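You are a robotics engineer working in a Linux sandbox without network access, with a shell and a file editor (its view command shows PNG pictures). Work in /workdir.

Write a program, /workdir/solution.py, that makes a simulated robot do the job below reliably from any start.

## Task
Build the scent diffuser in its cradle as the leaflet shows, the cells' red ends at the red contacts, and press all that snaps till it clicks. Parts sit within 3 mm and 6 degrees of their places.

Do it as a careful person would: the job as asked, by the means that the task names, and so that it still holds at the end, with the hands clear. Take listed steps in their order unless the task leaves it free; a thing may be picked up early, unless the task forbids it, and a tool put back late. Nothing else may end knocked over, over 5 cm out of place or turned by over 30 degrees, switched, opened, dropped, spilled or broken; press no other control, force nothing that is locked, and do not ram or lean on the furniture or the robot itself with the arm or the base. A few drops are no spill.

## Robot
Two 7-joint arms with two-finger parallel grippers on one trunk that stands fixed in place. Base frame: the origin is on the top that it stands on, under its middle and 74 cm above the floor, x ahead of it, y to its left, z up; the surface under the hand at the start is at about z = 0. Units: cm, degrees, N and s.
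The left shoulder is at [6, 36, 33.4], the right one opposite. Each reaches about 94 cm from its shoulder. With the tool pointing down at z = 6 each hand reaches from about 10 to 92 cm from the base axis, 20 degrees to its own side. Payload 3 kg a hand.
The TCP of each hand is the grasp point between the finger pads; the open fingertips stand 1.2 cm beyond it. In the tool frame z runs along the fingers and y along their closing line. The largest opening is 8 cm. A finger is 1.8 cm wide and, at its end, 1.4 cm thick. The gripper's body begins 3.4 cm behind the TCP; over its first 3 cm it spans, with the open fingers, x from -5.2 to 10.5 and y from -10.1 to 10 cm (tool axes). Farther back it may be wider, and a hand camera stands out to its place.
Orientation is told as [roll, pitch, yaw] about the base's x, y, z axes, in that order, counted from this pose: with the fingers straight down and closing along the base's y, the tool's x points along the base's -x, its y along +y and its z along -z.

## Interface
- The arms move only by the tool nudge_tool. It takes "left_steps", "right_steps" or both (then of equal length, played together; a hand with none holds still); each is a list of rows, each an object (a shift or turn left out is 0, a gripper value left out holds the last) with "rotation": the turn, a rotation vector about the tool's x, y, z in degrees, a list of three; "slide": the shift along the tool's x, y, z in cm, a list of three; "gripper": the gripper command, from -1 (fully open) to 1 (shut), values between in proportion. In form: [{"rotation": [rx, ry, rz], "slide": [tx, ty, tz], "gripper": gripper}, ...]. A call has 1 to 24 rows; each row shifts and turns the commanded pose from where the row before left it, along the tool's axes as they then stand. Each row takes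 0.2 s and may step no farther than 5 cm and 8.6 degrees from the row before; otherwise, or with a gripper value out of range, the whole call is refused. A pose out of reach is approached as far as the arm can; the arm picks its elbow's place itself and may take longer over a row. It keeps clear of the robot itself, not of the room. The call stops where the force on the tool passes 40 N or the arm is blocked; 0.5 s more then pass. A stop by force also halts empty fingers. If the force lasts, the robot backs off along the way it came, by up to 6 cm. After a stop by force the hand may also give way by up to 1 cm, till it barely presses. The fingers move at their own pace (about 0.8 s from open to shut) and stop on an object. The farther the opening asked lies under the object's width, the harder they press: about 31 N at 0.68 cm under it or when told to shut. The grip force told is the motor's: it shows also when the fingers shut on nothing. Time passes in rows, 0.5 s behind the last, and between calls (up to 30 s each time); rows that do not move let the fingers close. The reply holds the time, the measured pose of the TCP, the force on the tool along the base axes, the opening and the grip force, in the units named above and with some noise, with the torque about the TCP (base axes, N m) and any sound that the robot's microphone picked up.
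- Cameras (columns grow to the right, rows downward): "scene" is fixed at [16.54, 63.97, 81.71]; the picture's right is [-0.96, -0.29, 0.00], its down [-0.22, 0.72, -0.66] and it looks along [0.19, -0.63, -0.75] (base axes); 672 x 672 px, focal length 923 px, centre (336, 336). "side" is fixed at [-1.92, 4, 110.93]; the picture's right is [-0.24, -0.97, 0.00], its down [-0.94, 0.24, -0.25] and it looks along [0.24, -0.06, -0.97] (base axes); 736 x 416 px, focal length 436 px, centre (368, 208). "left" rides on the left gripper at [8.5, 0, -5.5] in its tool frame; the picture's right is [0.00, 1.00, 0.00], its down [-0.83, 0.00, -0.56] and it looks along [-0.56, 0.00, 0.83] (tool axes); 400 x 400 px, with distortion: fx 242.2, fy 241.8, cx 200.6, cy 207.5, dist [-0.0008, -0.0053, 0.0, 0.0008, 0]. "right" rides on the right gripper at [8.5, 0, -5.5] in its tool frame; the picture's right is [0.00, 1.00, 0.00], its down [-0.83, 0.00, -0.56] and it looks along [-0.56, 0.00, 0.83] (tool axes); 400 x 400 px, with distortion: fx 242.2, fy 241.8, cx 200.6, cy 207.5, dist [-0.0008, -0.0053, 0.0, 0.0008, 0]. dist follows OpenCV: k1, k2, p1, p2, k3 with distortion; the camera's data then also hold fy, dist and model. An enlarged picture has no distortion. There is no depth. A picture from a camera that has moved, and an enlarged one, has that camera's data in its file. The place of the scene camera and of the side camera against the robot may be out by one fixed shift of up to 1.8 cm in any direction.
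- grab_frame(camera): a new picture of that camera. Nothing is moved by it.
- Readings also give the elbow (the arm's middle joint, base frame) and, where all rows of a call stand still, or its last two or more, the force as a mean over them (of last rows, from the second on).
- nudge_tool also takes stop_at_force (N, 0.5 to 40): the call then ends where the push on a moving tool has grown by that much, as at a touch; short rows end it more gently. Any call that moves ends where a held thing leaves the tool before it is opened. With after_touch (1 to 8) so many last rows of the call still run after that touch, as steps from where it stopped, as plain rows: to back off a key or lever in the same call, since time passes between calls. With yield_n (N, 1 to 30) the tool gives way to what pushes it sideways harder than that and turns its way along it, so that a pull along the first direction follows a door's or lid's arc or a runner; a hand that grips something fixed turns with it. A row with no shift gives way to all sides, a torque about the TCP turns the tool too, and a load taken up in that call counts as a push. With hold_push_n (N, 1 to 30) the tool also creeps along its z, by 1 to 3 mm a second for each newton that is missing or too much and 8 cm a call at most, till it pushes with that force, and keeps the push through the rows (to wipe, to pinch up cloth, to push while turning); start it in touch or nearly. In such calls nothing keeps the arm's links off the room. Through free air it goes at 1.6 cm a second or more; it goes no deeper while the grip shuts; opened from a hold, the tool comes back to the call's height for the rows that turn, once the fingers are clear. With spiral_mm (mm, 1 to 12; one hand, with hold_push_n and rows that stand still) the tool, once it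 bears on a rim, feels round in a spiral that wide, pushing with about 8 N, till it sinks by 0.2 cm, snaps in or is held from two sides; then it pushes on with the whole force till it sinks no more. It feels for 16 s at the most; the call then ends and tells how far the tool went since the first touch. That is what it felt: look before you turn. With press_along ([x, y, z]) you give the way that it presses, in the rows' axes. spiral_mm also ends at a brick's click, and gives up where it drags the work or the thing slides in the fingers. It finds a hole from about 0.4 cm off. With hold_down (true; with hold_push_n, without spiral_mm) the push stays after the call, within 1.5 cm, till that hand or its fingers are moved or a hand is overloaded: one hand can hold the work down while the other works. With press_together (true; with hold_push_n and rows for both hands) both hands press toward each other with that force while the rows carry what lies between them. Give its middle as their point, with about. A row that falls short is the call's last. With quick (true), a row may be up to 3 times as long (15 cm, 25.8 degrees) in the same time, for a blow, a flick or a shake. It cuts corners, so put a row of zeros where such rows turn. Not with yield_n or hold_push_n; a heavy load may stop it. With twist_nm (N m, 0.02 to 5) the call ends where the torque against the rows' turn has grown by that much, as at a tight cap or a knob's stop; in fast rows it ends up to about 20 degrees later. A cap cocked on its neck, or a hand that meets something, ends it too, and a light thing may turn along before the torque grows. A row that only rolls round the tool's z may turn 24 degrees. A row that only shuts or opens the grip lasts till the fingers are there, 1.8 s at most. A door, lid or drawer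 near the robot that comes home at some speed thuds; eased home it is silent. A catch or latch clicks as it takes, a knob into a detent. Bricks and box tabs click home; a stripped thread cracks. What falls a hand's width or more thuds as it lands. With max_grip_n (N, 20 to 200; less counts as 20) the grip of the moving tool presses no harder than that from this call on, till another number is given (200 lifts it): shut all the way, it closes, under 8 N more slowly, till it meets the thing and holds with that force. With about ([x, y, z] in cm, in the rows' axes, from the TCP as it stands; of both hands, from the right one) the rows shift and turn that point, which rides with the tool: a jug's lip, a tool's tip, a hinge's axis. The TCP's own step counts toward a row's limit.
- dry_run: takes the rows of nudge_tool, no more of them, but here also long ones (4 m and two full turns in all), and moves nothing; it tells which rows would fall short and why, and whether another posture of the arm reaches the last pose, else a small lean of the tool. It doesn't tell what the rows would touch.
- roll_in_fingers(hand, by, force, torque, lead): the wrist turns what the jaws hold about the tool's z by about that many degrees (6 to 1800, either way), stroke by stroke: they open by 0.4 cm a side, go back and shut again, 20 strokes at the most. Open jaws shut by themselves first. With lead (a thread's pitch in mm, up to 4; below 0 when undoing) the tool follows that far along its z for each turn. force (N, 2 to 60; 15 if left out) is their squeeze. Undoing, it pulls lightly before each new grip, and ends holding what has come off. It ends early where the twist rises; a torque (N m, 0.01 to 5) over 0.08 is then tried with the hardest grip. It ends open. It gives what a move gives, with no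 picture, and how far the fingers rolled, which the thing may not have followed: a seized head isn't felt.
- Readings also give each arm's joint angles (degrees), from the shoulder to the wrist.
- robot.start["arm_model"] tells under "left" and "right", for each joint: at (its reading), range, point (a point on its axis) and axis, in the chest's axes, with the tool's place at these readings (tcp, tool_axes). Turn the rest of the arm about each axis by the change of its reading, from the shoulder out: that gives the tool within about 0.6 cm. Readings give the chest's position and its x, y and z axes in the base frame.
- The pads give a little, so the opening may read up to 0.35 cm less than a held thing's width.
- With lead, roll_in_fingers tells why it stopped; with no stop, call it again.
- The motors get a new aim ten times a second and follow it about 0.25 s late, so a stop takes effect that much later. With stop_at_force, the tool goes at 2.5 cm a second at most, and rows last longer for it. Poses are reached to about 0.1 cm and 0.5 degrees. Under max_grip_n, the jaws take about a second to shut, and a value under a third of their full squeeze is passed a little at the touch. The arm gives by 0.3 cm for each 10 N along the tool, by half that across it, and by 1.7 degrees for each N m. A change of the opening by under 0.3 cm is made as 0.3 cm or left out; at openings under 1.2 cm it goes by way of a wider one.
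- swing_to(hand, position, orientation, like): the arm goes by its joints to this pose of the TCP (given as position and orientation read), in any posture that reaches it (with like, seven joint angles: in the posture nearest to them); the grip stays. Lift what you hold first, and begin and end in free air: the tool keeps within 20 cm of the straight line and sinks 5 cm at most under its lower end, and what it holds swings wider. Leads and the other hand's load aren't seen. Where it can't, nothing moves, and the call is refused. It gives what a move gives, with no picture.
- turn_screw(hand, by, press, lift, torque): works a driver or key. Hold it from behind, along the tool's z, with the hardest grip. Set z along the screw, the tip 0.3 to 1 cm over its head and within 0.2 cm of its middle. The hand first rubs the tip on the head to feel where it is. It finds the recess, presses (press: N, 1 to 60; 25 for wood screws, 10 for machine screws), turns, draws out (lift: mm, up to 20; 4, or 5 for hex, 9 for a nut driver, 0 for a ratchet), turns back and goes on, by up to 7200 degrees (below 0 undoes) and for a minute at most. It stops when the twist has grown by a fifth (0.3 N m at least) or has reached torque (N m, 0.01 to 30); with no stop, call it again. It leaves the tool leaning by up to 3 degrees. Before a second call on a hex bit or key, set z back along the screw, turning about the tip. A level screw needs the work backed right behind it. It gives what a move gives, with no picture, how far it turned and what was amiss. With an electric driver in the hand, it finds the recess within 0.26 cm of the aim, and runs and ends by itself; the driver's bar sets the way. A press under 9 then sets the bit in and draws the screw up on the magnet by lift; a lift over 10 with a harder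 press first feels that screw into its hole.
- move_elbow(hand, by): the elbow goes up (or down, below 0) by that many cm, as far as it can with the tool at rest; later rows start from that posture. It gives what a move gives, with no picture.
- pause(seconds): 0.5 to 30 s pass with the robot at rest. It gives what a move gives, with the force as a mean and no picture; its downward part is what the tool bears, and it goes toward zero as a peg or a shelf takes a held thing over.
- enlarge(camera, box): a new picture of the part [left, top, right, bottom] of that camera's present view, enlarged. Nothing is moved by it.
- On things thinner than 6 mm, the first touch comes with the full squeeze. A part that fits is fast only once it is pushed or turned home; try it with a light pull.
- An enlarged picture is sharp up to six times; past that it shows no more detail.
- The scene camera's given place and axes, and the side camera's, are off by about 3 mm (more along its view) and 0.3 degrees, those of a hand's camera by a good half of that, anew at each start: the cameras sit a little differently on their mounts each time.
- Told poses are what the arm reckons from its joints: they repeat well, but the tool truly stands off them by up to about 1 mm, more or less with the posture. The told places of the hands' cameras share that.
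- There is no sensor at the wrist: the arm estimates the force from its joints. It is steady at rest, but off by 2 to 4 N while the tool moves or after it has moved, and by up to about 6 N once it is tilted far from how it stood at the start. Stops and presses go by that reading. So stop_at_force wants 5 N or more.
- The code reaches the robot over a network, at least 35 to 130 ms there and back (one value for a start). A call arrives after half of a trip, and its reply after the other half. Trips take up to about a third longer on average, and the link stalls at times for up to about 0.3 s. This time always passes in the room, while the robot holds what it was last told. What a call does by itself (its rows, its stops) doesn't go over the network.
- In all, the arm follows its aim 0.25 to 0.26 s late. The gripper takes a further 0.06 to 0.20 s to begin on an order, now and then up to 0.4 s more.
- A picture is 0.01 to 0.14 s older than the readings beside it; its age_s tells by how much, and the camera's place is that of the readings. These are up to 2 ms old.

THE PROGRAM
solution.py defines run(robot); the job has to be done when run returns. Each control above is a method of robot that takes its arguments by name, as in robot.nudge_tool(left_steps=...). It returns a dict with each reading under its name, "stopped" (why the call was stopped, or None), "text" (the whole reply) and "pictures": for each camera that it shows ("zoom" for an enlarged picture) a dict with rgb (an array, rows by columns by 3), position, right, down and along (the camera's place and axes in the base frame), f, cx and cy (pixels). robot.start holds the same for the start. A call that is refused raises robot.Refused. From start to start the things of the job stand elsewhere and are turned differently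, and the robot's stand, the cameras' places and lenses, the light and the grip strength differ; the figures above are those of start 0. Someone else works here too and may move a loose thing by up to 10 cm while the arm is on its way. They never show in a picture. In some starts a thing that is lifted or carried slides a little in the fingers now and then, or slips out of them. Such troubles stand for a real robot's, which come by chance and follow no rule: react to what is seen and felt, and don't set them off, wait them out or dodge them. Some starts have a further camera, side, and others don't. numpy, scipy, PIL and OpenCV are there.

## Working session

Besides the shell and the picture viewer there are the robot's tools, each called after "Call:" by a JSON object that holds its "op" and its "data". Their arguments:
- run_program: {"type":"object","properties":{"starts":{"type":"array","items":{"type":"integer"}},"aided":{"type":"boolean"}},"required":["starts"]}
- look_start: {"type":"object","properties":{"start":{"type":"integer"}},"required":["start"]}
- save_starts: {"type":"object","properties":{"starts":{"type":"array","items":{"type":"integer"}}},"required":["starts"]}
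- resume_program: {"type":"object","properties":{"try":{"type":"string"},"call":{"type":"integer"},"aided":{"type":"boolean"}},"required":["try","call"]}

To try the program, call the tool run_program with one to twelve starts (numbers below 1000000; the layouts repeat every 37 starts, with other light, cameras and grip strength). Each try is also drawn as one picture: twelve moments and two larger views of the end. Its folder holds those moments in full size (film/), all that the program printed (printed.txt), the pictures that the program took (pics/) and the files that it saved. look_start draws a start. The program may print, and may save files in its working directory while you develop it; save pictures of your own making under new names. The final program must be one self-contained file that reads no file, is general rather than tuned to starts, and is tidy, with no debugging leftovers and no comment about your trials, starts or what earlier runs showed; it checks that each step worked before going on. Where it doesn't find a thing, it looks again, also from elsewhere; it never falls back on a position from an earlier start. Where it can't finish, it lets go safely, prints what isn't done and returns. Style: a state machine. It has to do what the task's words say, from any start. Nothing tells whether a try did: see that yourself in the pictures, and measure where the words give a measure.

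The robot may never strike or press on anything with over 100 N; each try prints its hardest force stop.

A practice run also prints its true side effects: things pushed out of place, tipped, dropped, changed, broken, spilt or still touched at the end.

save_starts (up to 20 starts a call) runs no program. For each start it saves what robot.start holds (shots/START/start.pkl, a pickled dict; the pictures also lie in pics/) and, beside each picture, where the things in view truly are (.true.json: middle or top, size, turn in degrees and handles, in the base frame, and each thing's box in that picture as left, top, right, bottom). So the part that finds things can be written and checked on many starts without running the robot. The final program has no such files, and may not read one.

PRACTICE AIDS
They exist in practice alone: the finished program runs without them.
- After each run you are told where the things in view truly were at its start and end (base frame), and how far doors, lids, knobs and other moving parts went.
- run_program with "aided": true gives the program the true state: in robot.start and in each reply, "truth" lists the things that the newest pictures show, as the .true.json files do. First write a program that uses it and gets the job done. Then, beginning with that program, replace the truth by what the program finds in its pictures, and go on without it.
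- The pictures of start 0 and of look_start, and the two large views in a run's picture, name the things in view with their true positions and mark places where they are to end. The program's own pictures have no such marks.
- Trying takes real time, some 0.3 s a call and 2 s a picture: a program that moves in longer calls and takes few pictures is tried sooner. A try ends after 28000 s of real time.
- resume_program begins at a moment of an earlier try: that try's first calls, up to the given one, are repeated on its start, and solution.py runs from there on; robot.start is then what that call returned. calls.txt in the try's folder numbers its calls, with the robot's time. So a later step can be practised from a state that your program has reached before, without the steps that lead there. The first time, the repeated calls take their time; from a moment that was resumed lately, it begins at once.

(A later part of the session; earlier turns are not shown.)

View /workdir/runs/092_start8033/film.png

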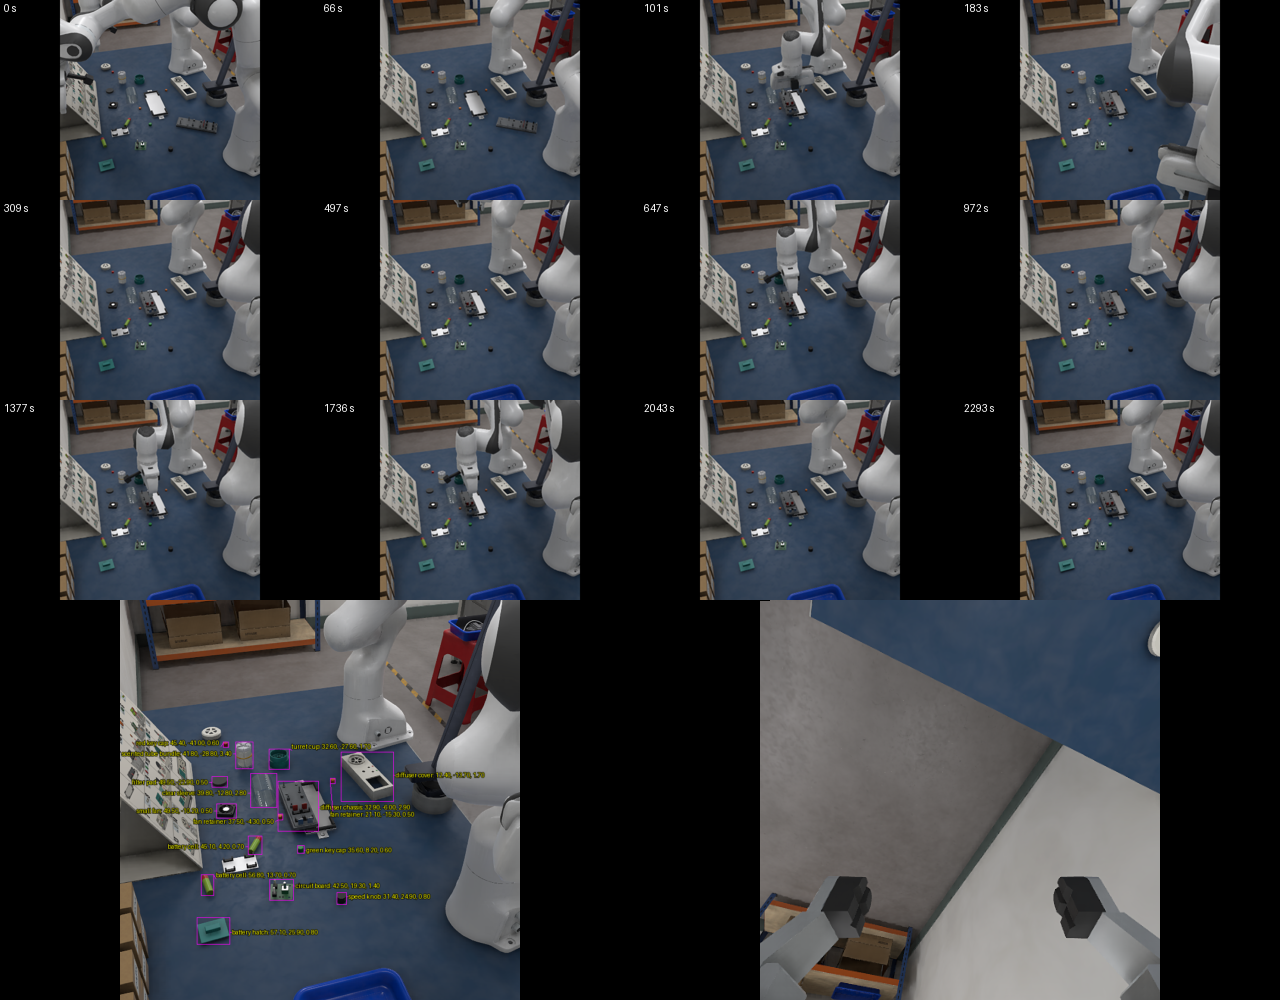

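```bash
cd /workdir; cat dev/t_final.py; sed -n 60,260p runs/092_start8033/calls.txt | awk '{printf "%s:%s:%s ", $1,$2,substr($4,1,5)}'; echo; ls runs/092_start8033/pics | wc -l;  ls runs/092_start8033/pics | head -8; cat src/f_finding.py
```

```text
import sys,json,pickle,glob,time,os
exec(''.join(open(f).read() for f in sorted(glob.glob('/workdir/src/*.py'))))
np.set_printoptions(precision=2,suppress=True,linewidth=200)
class Run:
    def __init__(s,name):
        s.dir='/workdir/runs/'+name; S=pickle.load(open(f'/workdir/shots/{name.split("start")[1]}/start.pkl','rb'))
        class R: start=S
        s.hands=[Hand(R,'left'),Hand(R,'right')]; s.nums=sorted(int(os.path.basename(f).split('_')[0]) for f in glob.glob(s.dir+'/pics/*_zoom.json'))
        for h,ns in zip(s.hands,(s.nums[:2],s.nums[2:4])):
            P=[s.pic(n,h) for n in ns]; tool=P[0].hand[1]; along=tool[:3,:3]@CAMERA_MOUNT[:3,2]
            cov=spread([.1]*3,[.12]*3); cov[:3,:3]+=np.outer(along,along)*.04
            F=fit_shape(finger_edges(8),tool,cov,P); h.mount=inverse(F.pose)@tool@CAMERA_MOUNT; h.pose=Builder.parking(h)
    def meta(s,n): return {k:np.array(v) if isinstance(v,list) else v for k,v in json.load(open(f'{s.dir}/pics/{n:03d}_zoom.json')).items()}
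    def pic(s,n,h,opening=8):
        d=s.meta(n); d['rgb']=cv2.imread(f'{s.dir}/pics/{n:03d}_zoom.png')[:,:,::-1].copy(); axes=Rotation.from_matrix(np.c_[d["right"],d["down"],d["along"]]).as_matrix()
        tool=frame(d["position"]-h.camera_shift,axes)@inverse(CAMERA_MOUNT)
        return Picture(d,tool@h.mount,(hand_shape(opening),tool))
    def groups(s):
        G=[]
        for n in s.nums:
            if G and n-G[-1][-1]<3 and np.abs(s.meta(n)['position']-s.meta(G[-1][-1])['position']).max()<.2: G[-1].append(n)
            else: G.append([n])
        return G
    def survey(s,first,rounds=1):
        G=[g for g in s.groups() if g[0]>=first][:8*rounds]
        return [s.pic(n,s.hands[k//4%2]) for k,g in enumerate(G) for n in g]
def crop(P,at,rad,bodies=(),size=300,most=5):
    ims=[]
    for p in sorted(P,key=lambda p:np.linalg.norm(p.eye-at)):
        u=p.project(np.array([at],float))[0][0]
        if p.shows(u[None],5)[0]:
            r=int(rad*p.f/np.linalg.norm(p.eye-at)); im=cv2.resize(cv2.getRectSubPix(np.clip(p.rgb[:,:,::-1]*1.3,0,255).astype(np.uint8),(2*r,2*r),tuple(map(float,u))),(size,size),interpolation=cv2.INTER_CUBIC)
            for (sh,po),c in zip(bodies,[(0,255,255),(0,0,255),(255,0,255)]):
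                for q in (p.project(visible_edges(sh,po,p.eye,[])[0])[0]-u)*size/2/r+size/2: cv2.circle(im,(int(q[0]),int(q[1])),0,c,-1)
            ims.append(im)
    return np.hstack((ims+[np.zeros((size,size,3),np.uint8)]*most)[:most])
def quad(P,bodies=(),size=250):
    row=[]
    for p in P:
        im=np.clip(p.rgb[:,:,::-1]*1.3,0,255).astype(np.uint8).copy()
        for sh,po in bodies:
            u=p.project(visible_edges(sh,po,p.eye,[p.hand])[0])[0]
            for q in u[p.shows(u)]: cv2.circle(im,(int(q[0]),int(q[1])),2,(0,255,255),-1)
        row.append(cv2.resize(im,(size,size),interpolation=cv2.INTER_AREA))
    return np.hstack([np.vstack(row[:2]),np.vstack(row[2:])])
def show(*ims): cv2.imwrite('/workdir/tmp/v.png',np.vstack(ims))
60:76.6:enlar 61:76.7:enlar 62:78.6:nudge 63:79.8:nudge 64:82.7:nudge 65:83.5:nudge 66:84.2:nudge 67:84.9:nudge 68:85.7:nudge 69:87.3:nudge 70:88.4:pause 71:89.3:nudge 72:89.4:enlar 73:89.4:enlar 74:89.5:enlar 75:89.5:enlar 76:91.3:move_ 77:91.4:dry_r 78:92.5:nudge 79:95.5:nudge 80:95.5:enlar 81:95.5:enlar 82:95.6:enlar 83:95.6:enlar 84:96.2:enlar 85:96.3:enlar 86:96.3:enlar 87:96.4:enlar 88:96.4:enlar 89:96.5:enlar 90:98.9:nudge 91:99.9:pause 92:101.3:nudge 93:102.4:nudge 94:103.5:nudge 95:104.4:move_ 96:104.4:dry_r 97:109.8:nudge 98:112.6:swing 99:116.3:nudge 100:116.3:enlar 101:116.4:enlar 102:116.5:enlar 103:116.5:enlar 104:118.2:nudge 105:118.3:enlar 106:118.3:enlar 107:118.4:enlar 108:118.4:enlar 109:120.9:nudge 110:121.0:enlar 111:121.0:enlar 112:121.1:enlar 113:121.1:enlar 114:122.8:nudge 115:122.9:enlar 116:123.0:enlar 117:123.0:enlar 118:123.0:enlar 119:124.9:nudge 120:128.8:nudge 121:128.9:enlar 122:128.9:enlar 123:128.9:enlar 124:129.0:enlar 125:130.9:nudge 126:131.0:enlar 127:131.0:enlar 128:131.1:enlar 129:131.1:enlar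 130:132.9:nudge 131:132.9:enlar 132:133.0:enlar 133:133.0:enlar 134:133.1:enlar 135:135.6:nudge 136:135.6:enlar 137:135.7:enlar 138:135.7:enlar 139:135.8:enlar 140:136.9:nudge 141:172.3:nudge 142:173.4:nudge 143:173.4:enlar 144:173.5:enlar 145:173.5:enlar 146:173.6:enlar 147:176.1:nudge 148:176.1:enlar 149:176.2:enlar 150:176.2:enlar 151:176.2:enlar 152:178.0:nudge 153:178.0:enlar 154:178.1:enlar 155:178.1:enlar 156:178.2:enlar 157:180.7:nudge 158:180.7:enlar 159:180.8:enlar 160:180.8:enlar 161:180.8:enlar 162:182.7:nudge 163:182.8:enlar 164:182.8:enlar 165:182.8:enlar 166:182.9:enlar 167:184.8:nudge 168:190.9:nudge 169:192.2:nudge 170:192.2:enlar 171:192.3:enlar 172:192.3:enlar 173:192.4:enlar 174:194.9:nudge 175:194.9:enlar 176:195.0:enlar 177:195.0:enlar 178:195.1:enlar 179:196.8:nudge 180:196.8:enlar 181:196.9:enlar 182:196.9:enlar 183:197.0:enlar 184:199.5:nudge 185:199.5:enlar 186:199.6:enlar 187:199.6:enlar 188:199.7:enlar 189:201.6:nudge 190:201.6:enlar 191:201.7:enlar 192:201.7:enlar 193:201.7:enlar 194:203.6:nudge 195:234.7:move_ 196:234.8:dry_r 197:240.1:nudge 198:240.2:enlar 199:240.2:enlar 200:240.2:enlar 201:240.3:enlar 202:241.1:move_ 203:241.2:dry_r 204:243.5:nudge 205:243.6:enlar 206:243.6:enlar 207:243.7:enlar 208:243.7:enlar 209:244.6:move_ 210:244.6:dry_r 211:246.8:nudge 212:246.8:enlar 213:246.8:enlar 214:246.9:enlar 215:246.9:enlar 216:278.0:pause 217:278.7:nudge 218:279.9:nudge 219:280.6:nudge 220:281.4:move_ 221:281.5:dry_r 222:286.9:nudge 223:289.0:nudge 224:292.7:nudge 225:292.8:enlar 226:292.8:enlar 227:292.9:enlar 228:292.9:enlar 229:295.4:nudge 230:295.4:enlar 231:295.5:enlar 232:295.5:enlar 233:295.6:enlar 234:297.3:nudge 235:297.4:enlar 236:297.4:enlar 237:297.5:enlar 238:297.5:enlar 239:300.0:nudge 240:300.0:enlar 241:300.1:enlar 242:300.1:enlar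 243:300.2:enlar 244:301.3:nudge 245:305.1:nudge 246:305.1:enlar 247:305.1:enlar 248:305.2:enlar 249:305.2:enlar 250:307.1:nudge 251:307.2:enlar 252:307.2:enlar 253:307.3:enlar 254:307.3:enlar 255:309.4:nudge 256:309.4:enlar 257:309.4:enlar 258:309.5:enlar 259:309.5:enlar 260:311.3:nudge 
2132
000_left.json
000_left.png
000_right.json
000_right.png
000_scene.json
000_scene.png
000_side.json
000_side.png

# ----------------------------------------------------------------------------
# Finding things by colour and outline
# ----------------------------------------------------------------------------

ANY = (-9, 9)
COLOURS = {  # ranges of log brightness, blueness and greenness, counted from the table's
    "table": ((-9, 0.6), (-0.27, 0.45), (-0.13, 0.13)),
    "neutral": (ANY, (-0.9, -0.27), (-0.15, 0.15)),
    "dark": ((-9, 0.3), (-0.9, -0.27), (-0.15, 0.15)),
    "grey": ((-0.3, 0.8), (-0.9, -0.3), (-0.15, 0.15)),
    "hazy": ((-0.2, 0.6), (-0.45, -0.11), (-0.15, 0.15)),
    "pale": ((0.25, 9), (-1.0, -0.3), (-0.15, 0.15)),
    "white": ((0.55, 9), (-1.0, -0.3), (-0.15, 0.15)),
    "not white": ((-9, 0.4), ANY, ANY),
    "orange": (ANY, (-9, -1.0), (-0.22, 0.22)),
    "red": (ANY, (-9, -0.85), (-9, -0.22)),
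    "lime": (ANY, (-9, -0.75), (0.28, 9)),
    "green": (ANY, (-0.75, -0.05), (0.2, 9)),
    "teal": (ANY, (-0.05, 0.7), (0.17, 9)),
}
BITS = {name: 1 << k for k, name in enumerate(["seen", *COLOURS])}
FAINT_RATING, SURE_RATING = 0.03, 0.12   # of a thing that is found


def colour_bits(picture):
    """For each pixel the colours that it may be; none where the hand is in the way."""
    red, green, blue = np.log(picture.soft + 6).transpose(2, 0, 1)
    tone = np.dstack([(red + green + blue) / 3, blue - red, green - (red + blue) / 2])
    bluish = (np.abs(tone[..., 1] - 0.74) < 0.41) & (np.abs(tone[..., 2]) < 0.15)
    tone -= np.median(tone[bluish], axis=0) if bluish.mean() > 0.02 else (np.median(tone[..., 0]) - 0.8, 0.55, 0.02)
    bits = np.full(bluish.shape, BITS["seen"], np.uint16)
    for name, ranges in COLOURS.items():
        low, high = np.transpose(ranges)
        bits[cv2.inRange(tone, low.astype(float), high.astype(float)) > 0] |= BITS[name]
    coarse = np.dstack(np.meshgrid(*(np.linspace(0, size - 1, 80) for size in picture.size)))
    hand = hidden_by([picture.hand], picture.on_plane(coarse, 0).reshape(-1, 3), picture.eye, 0.15)
    bits[cv2.resize(hand.reshape(80, 80).astype(np.float32), tuple(picture.size)) > 0] = 0
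    return bits


class Grid:
    """Square cells over the table; the pose is that of the first cell."""

    def __init__(self, pose, extent, cell):
        self.pose, self.cell = pose, cell
        self.size = tuple(int(length / cell) + 1 for length in extent)

    def lay(self, image, picture, z):
        """The picture's image as it falls on the cells at this height."""
        lens = np.array([[picture.f, 0, picture.centre[0]], [0, picture.f, picture.centre[1]], [0, 0, 1]])
        cells = np.c_[self.pose[:3, :2] * self.cell, self.pose[:3, 3] + z * UP - picture.eye]
        return cv2.warpPerspective(image, lens @ picture.pose[:3, :3].T @ cells, self.size,
                                   flags=cv2.INTER_NEAREST | cv2.WARP_INVERSE_MAP)

    def places(self, rows, columns, z=0.0):
        return carry(self.pose, np.stack(np.broadcast_arrays(columns * self.cell, rows * self.cell, z), -1))

    def all_places(self):
        return self.places(*np.indices(self.size[::-1]))

    def cells_under(self, places):
        """The rows and columns of the nearest cells."""
        cells = np.round(carry(inverse(self.pose), places)[:, :2] / self.cell).astype(int)
        columns, rows = cells.clip(0, np.subtract(self.size, 1)).T
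        return rows, columns

    def values_at(self, values, places):
        """What the cells hold under these places; 0 outside the grid."""
        cells = carry(inverse(self.pose), places)[..., 1::-1] / self.cell
        return ndimage.map_coordinates(values, np.moveaxis(cells, -1, 0), float, order=1)


def disc(radius):
    return cv2.getStructuringElement(cv2.MORPH_ELLIPSE, (2 * int(round(radius)) + 1,) * 2)


def outline(points):
    return cv2.convexHull(np.round(np.asarray(points)[:, :2] * 16).astype(np.int32))


class Finder:
    """Looks for things in a set of pictures; less so where the room is known to hold something large."""

    def __init__(self, pictures, grid, room=None):
        self.pictures, self.grid, self.shares = pictures, grid, {}
        self.open = room.grid.values_at(room.open, grid.all_places()) if room else np.ones(grid.size[::-1])
        self.bits = [colour_bits(picture) for picture in pictures]

    def share(self, colour, z):
        """For each cell the share of its views that show the colour, and whether it is seen at all."""
        key = colour, round(z * 4) / 4
        if key not in self.shares:
            hits, seen = np.zeros((2, *self.grid.size[::-1]), np.float32)
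            for picture, bits in zip(self.pictures, self.bits):
                laid = self.grid.lay(bits, picture, key[1])
                hits += (laid & BITS[colour]) > 0
                seen += laid > 0
            self.shares[key] = hits / np.maximum(seen, 1), np.minimum(seen, 1)
        return self.shares[key]

    @staticmethod
    def mean_under(mask, layer):
        values, seen = (cv2.filter2D(image, -1, mask / np.float32(mask.sum()), borderType=cv2.BORDER_CONSTANT)
                        for image in layer)
        return np.clip(values / np.maximum(seen, 0.6), 0, 1)

    def likeness(self, kind, pose):
        """For each cell how well the colours there suit the kind, lying as in the pose."""
        cell, points = self.grid.cell, carry(pose, kind.shape.skin)
        half = int(np.abs(points[:, :2]).max() / cell) + 6
        foot = cv2.fillConvexPoly(np.zeros((2 * half + 1,) * 2, np.uint8), outline(points / cell + half), 1, shift=4)
        inside, ring = cv2.erode(foot, disc(1)), cv2.dilate(foot, disc(4)) - cv2.dilate(foot, disc(1))
        own, (table, seen) = self.share(kind.colour, points[:, 2].mean()), self.share("table", 0)
        if kind is SLEEVE and not lies(pose):   # only its upper rim shows well
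            inside, own = foot - cv2.erode(foot, disc(2)), self.share(kind.colour, kind.height)
        score = self.mean_under(inside, own) * (1 - 0.7 * self.mean_under(ring, own))
        score *= 0.2 + 0.8 * self.mean_under(ring, (np.minimum(2.5 * table, 1), seen)) ** 2
        for colour, group in itertools.groupby(kind.side_marks if lies(pose) else kind.marks, lambda mark: mark[0]):
            patches = np.zeros_like(foot)
            for _, middle, radius in group:
                x, y, z = carry(pose, middle)
                cv2.circle(patches, (round(x / cell) + half, round(y / cell) + half), round(radius / cell), 1, -1)
            score *= 0.25 + 0.75 * self.mean_under(patches, self.share(colour, z))
        return score

    def guesses(self, kind, count):
        """The likeliest poses of the kind, with their scores."""
        found = []
        for rest in kind.rests[:1] if kind.tumbles else kind.rests:
            period = (360 if kind.side_marks else 180) if lies(rest) else kind.period
            size = np.abs(carry(rest, kind.shape.skin)[:, :2]).max()
            yaws = np.arange(0, period, np.clip(35 / size, 4, 15)) if period > 72 else [0]
            best, turns = np.zeros((2, *self.grid.size[::-1]), np.float32)
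            for yaw in yaws:
                score = self.likeness(kind, flat(yaw=yaw) @ rest)
                turns[score > best] = yaw
                best = np.maximum(best, score)
            best *= 0.4 + 0.6 * self.open
            for _ in range(count):
                row, column = np.unravel_index(best.argmax(), best.shape)
                place = self.grid.places(row, column)
                found.append((float(best[row, column]), flat(*place, turns[row, column]) @ rest))
                cv2.circle(best, (int(column), int(row)), int(max(0.7 * size, 1.2) / self.grid.cell), 0, -1)
        return sorted(found, key=lambda guess: -guess[0])

    def nearest_pictures(self, points):
        showing = [picture for picture in self.pictures if picture.shows(picture.project(points)[0]).mean() > 0.15]
        return sorted(showing, key=lambda picture: np.linalg.norm(picture.eye - points.mean(0)))[:5]

    def examine(self, kind, score, pose, propped=False):
        pictures = self.nearest_pictures(carry(pose, kind.shape.skin))
        fit = fit_propped(kind, raised(pose, 0.4), 0.3, pictures) if propped else fit_resting(kind, pose, 0.3, pictures)
        return Thing(kind, fit.pose if propped else levelled(kind, fit.pose), score * fit.support)

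    def find(self, kinds, known=(), earlier=(), missed=()):
        """One thing for each entry of the list, as far as they show; no two in one place.

        The places of earlier things are looked at too; a place counts less where a close look has missed the thing.
        """
        candidates = []
        for kind in dict.fromkeys(kinds):
            guesses = self.guesses(kind, kinds.count(kind) + 5)
            least = max(0.04, 0.3 * guesses[kinds.count(kind) - 1][0])
            guesses += [(0.4, thing.pose) for thing in earlier if thing.kind is kind]
            candidates += [self.examine(kind, score, pose) for score, pose in guesses if score > least]
        candidates = [thing for thing in candidates
                      if thing.rating > (FAINT_RATING if self.grid.values_at(self.open, thing.points()).mean() > 0.7
                                         else SURE_RATING)]
        for thing, miss in itertools.product(candidates, missed):
            if thing.kind is miss.kind and lies(thing.pose) == lies(miss.pose) and overlap(thing, miss) > 0.3:
                thing.rating *= 0.4
        wanted, found = list(kinds), []
        for thing in sorted(candidates, key=lambda thing: -thing.rating):
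            rivals = [other for other in [*known, *found] if not (may_touch(thing, other) or may_touch(other, thing))]
            if thing.kind in wanted and all(overlap(thing, other) < 0.3 for other in rivals):
                wanted.remove(thing.kind)
                found.append(thing)
        return [self.examine(thing.kind, 1, thing.pose, True) if props_under(thing, [*known, *found]) else thing
                for thing in found]


def levelled(kind, pose):
    """The nearest pose in which the thing lies flat on the table."""
    rest = max((*kind.rests, END_OVER_END), key=lambda rest: rest[2, :3] @ pose[2, :3])
    return flat(*(pose @ inverse(rest))[:2, 3], 0, heading((pose @ inverse(rest))[:3, 0])) @ rest


def fit_resting(kind, pose, doubt, pictures, blockers=()):
    pose = levelled(kind, pose)
    shape, spin, variants = kind.shape, 15 * doubt, [np.eye(4)]
    if kind is BUNDLE and lies(pose):
        shape = toppled_bundle_shape()
        variants = [end @ flat(z=along) for end in (np.eye(4), END_OVER_END) for along in (0, -0.8, 0.8, -1.6, 1.6)]
    elif lies(pose):
        middle, turns = flat(z=kind.height / 2), sorted(range(-80, 81, 20), key=abs)
        variants = [middle @ frame(axes=turn((by, 0, 0))) @ inverse(middle) for by in turns]
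    elif kind.period == 72:
        spin, variants = 7, [flat(yaw=by) for by in (0, 18, 36, -18)]
    elif kind.period == 0:
        spin = 0.01
    cov = spread((doubt, doubt, 0.06), (0.15, 0.15, spin))
    return best_fit(fit_shape(shape, pose @ variant, cov, pictures, blockers) for variant in variants)


def whichever_way_up(kind, fit, pictures, blockers):
    """The fit of a small part, or a clearly better one in any of its rests at the same place."""
    floor = carry(fit.pose, kind.shape.skin)[:, 2].min()
    perched = floor > 0.25
    place = *carry(fit.pose, kind.height / 2 * UP)[:2], floor * perched
    cov = spread((0.3, 0.3, 0.3), (8, 8, 8)) if perched else spread((0.3, 0.3, 0.06), (2.5, 2.5, 8))
    poses = [flat(*place, yaw) @ rest for rest in kind.rests for yaw in range(0, 360, 20 if lies(rest) else 360)]
    other = max((fit_shape(kind.shape, pose, cov, pictures, blockers) for pose in poses), key=Fit.evidence)
    other.pose = other.pose if perched else levelled(kind, other.pose)
    return other if other.evidence() > fit.evidence() + 4 else fit


def fit_propped(kind, pose, doubt, pictures, blockers=()):
    """Fits a thing that is round about its x and lies on something."""
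    cov = spread([doubt] * 3, (0.01, 20 * doubt, 15 * doubt), pose[:3, :3])
    return fit_shape(kind.shape, pose, cov, pictures, blockers)


def seat_guesses(seat, kind):
    """Poses, with their spreads, of a part in its seat, proud of it, or with one side or end on its rim."""
    guesses = [((0, 0, 0), 0.08, 1.5), ((0, 0, 0.4), 0.1, 5)]
    guesses += [((*polar(0.4, side), 0.4, *polar(11, side - 90)), 0.2, 4) for side in range(0, 360, 60)]
    guesses += [((*(0.6 * side * seat[:2, 0]), 0.4), 0.2, 3) for side in SIDES]
    return [(shifted(seat, step), spread((doubt, doubt, 0.2), (tilt, tilt, 1.5 if kind.period else 0.01)))
            for step, doubt, tilt in guesses]


def height_map(things, grid):
    points, heights = np.vstack([thing.points() for thing in things]), np.zeros(grid.size[::-1])
    np.maximum.at(heights, grid.cells_under(points), points[:, 2])
    return ndimage.grey_closing(heights, 5)


def perches(lost, things):
    """Poses in which a part that left the fingers like this may have come to rest on the things."""
    kind, grid = lost.kind, Grid(flat(*(lost.pose[:2, 3] - 20)), (40, 40), 0.2)
    heights = height_map(things, grid)
    yaws = heading(lost.pose[:3, 0]) + np.array((0, -15, 15, -30, 30) if kind.period else (0,))
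    for x, y, yaw in itertools.product(*(lost.pose[:2, 3:] + np.arange(-7, 7.1, 0.5)), yaws):
        foot = carry(flat(x, y, 0, yaw), kind.shape.skin)[:, :2]
        under = np.c_[foot, heights[grid.cells_under(np.c_[foot, 0 * foot[:, 0]])]]
        if under[:, 2].max() > 0.1:
            faces = ConvexHull(np.vstack([under, under * (1, 1, 0) - UP])).equations
            faces = faces[faces[:, 2] > 0.7]
            levels = -(faces[:, :2] @ (x, y) + faces[:, 3]) / faces[:, 2]
            for normal, level in zip(faces[levels.argsort()[:1], :3], np.sort(levels)):
                yield frame((x, y, level), Rotation.align_vectors(normal, UP)[0].as_matrix()) @ flat(yaw=yaw)


def fit_perched(kind, poses, pictures, others):
    """The best fit near any of the poses, by its edges and its colour, that isn't one of the other things."""
    blockers = [other.body() for other in others]
    taken = np.array([other.middle() for other in others if other.kind.tumbles or other.kind is kind] + [-9 * UP])
    masks = [((colour_bits(picture) & BITS[kind.colour]) > 0).astype(np.float32) for picture in pictures]
    skin = kind.shape.skin[::len(kind.shape.skin) // 60 + 1]

    def coloured(poses):
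        pixels = [picture.project([carry(pose, skin) for pose in poses])[0] for picture in pictures]
        shown = [picture.shows(at) for picture, at in zip(pictures, pixels)]
        hits = [picture.sample(at, mask) for picture, at, mask in zip(pictures, pixels, masks)]
        return np.multiply(hits, shown).sum((0, 2)) / (1 + np.sum(shown, (0, 2)))

    poses, spin, fits = [poses[k] for k in np.argsort(-coloured(poses))[:60]], 7 if kind.period else 0.01, []
    for doubts in [((0.25, 0.25, 0.3), (6, 6, spin)), ((0.5, 0.5, 0.6), (8, 3, spin))]:
        fits += [fit_shape(kind.shape, pose, spread(*doubts, pose[:3, :3]), pictures, blockers) for pose in poses]
        for fit in fits:
            fit.support *= np.linalg.norm(taken - Thing(kind, fit.pose).middle(), axis=1).min() > 0.8
        ranks = np.argsort(-(0.3 + coloured([fit.pose for fit in fits])) * [fit.support for fit in fits])
        poses = [fits[k].pose for k in ranks[:12]]
    return whichever_way_up(kind, fits[ranks[0]], pictures, blockers) if kind.tumbles else fits[ranks[0]]


def overlap(a, b):
    """The share of the smaller footprint that lies in the other."""
    hulls = [cv2.convexHull(thing.points()[:, :2].astype(np.float32)) for thing in (a, b)]
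    return cv2.intersectConvexConvex(*hulls)[0] / min(map(cv2.contourArea, hulls))


def may_touch(thing, other):
    """A cell may lie on its rack, and a small part under the bulge of the sleeve."""
    return (thing.kind is CELL and other.kind is RACK) or (thing.kind.tumbles and other.kind is SLEEVE)


def props_under(thing, others):
    return [other for other in others if thing.kind is CELL and other.kind is RACK and overlap(thing, other) > 0.01]
```

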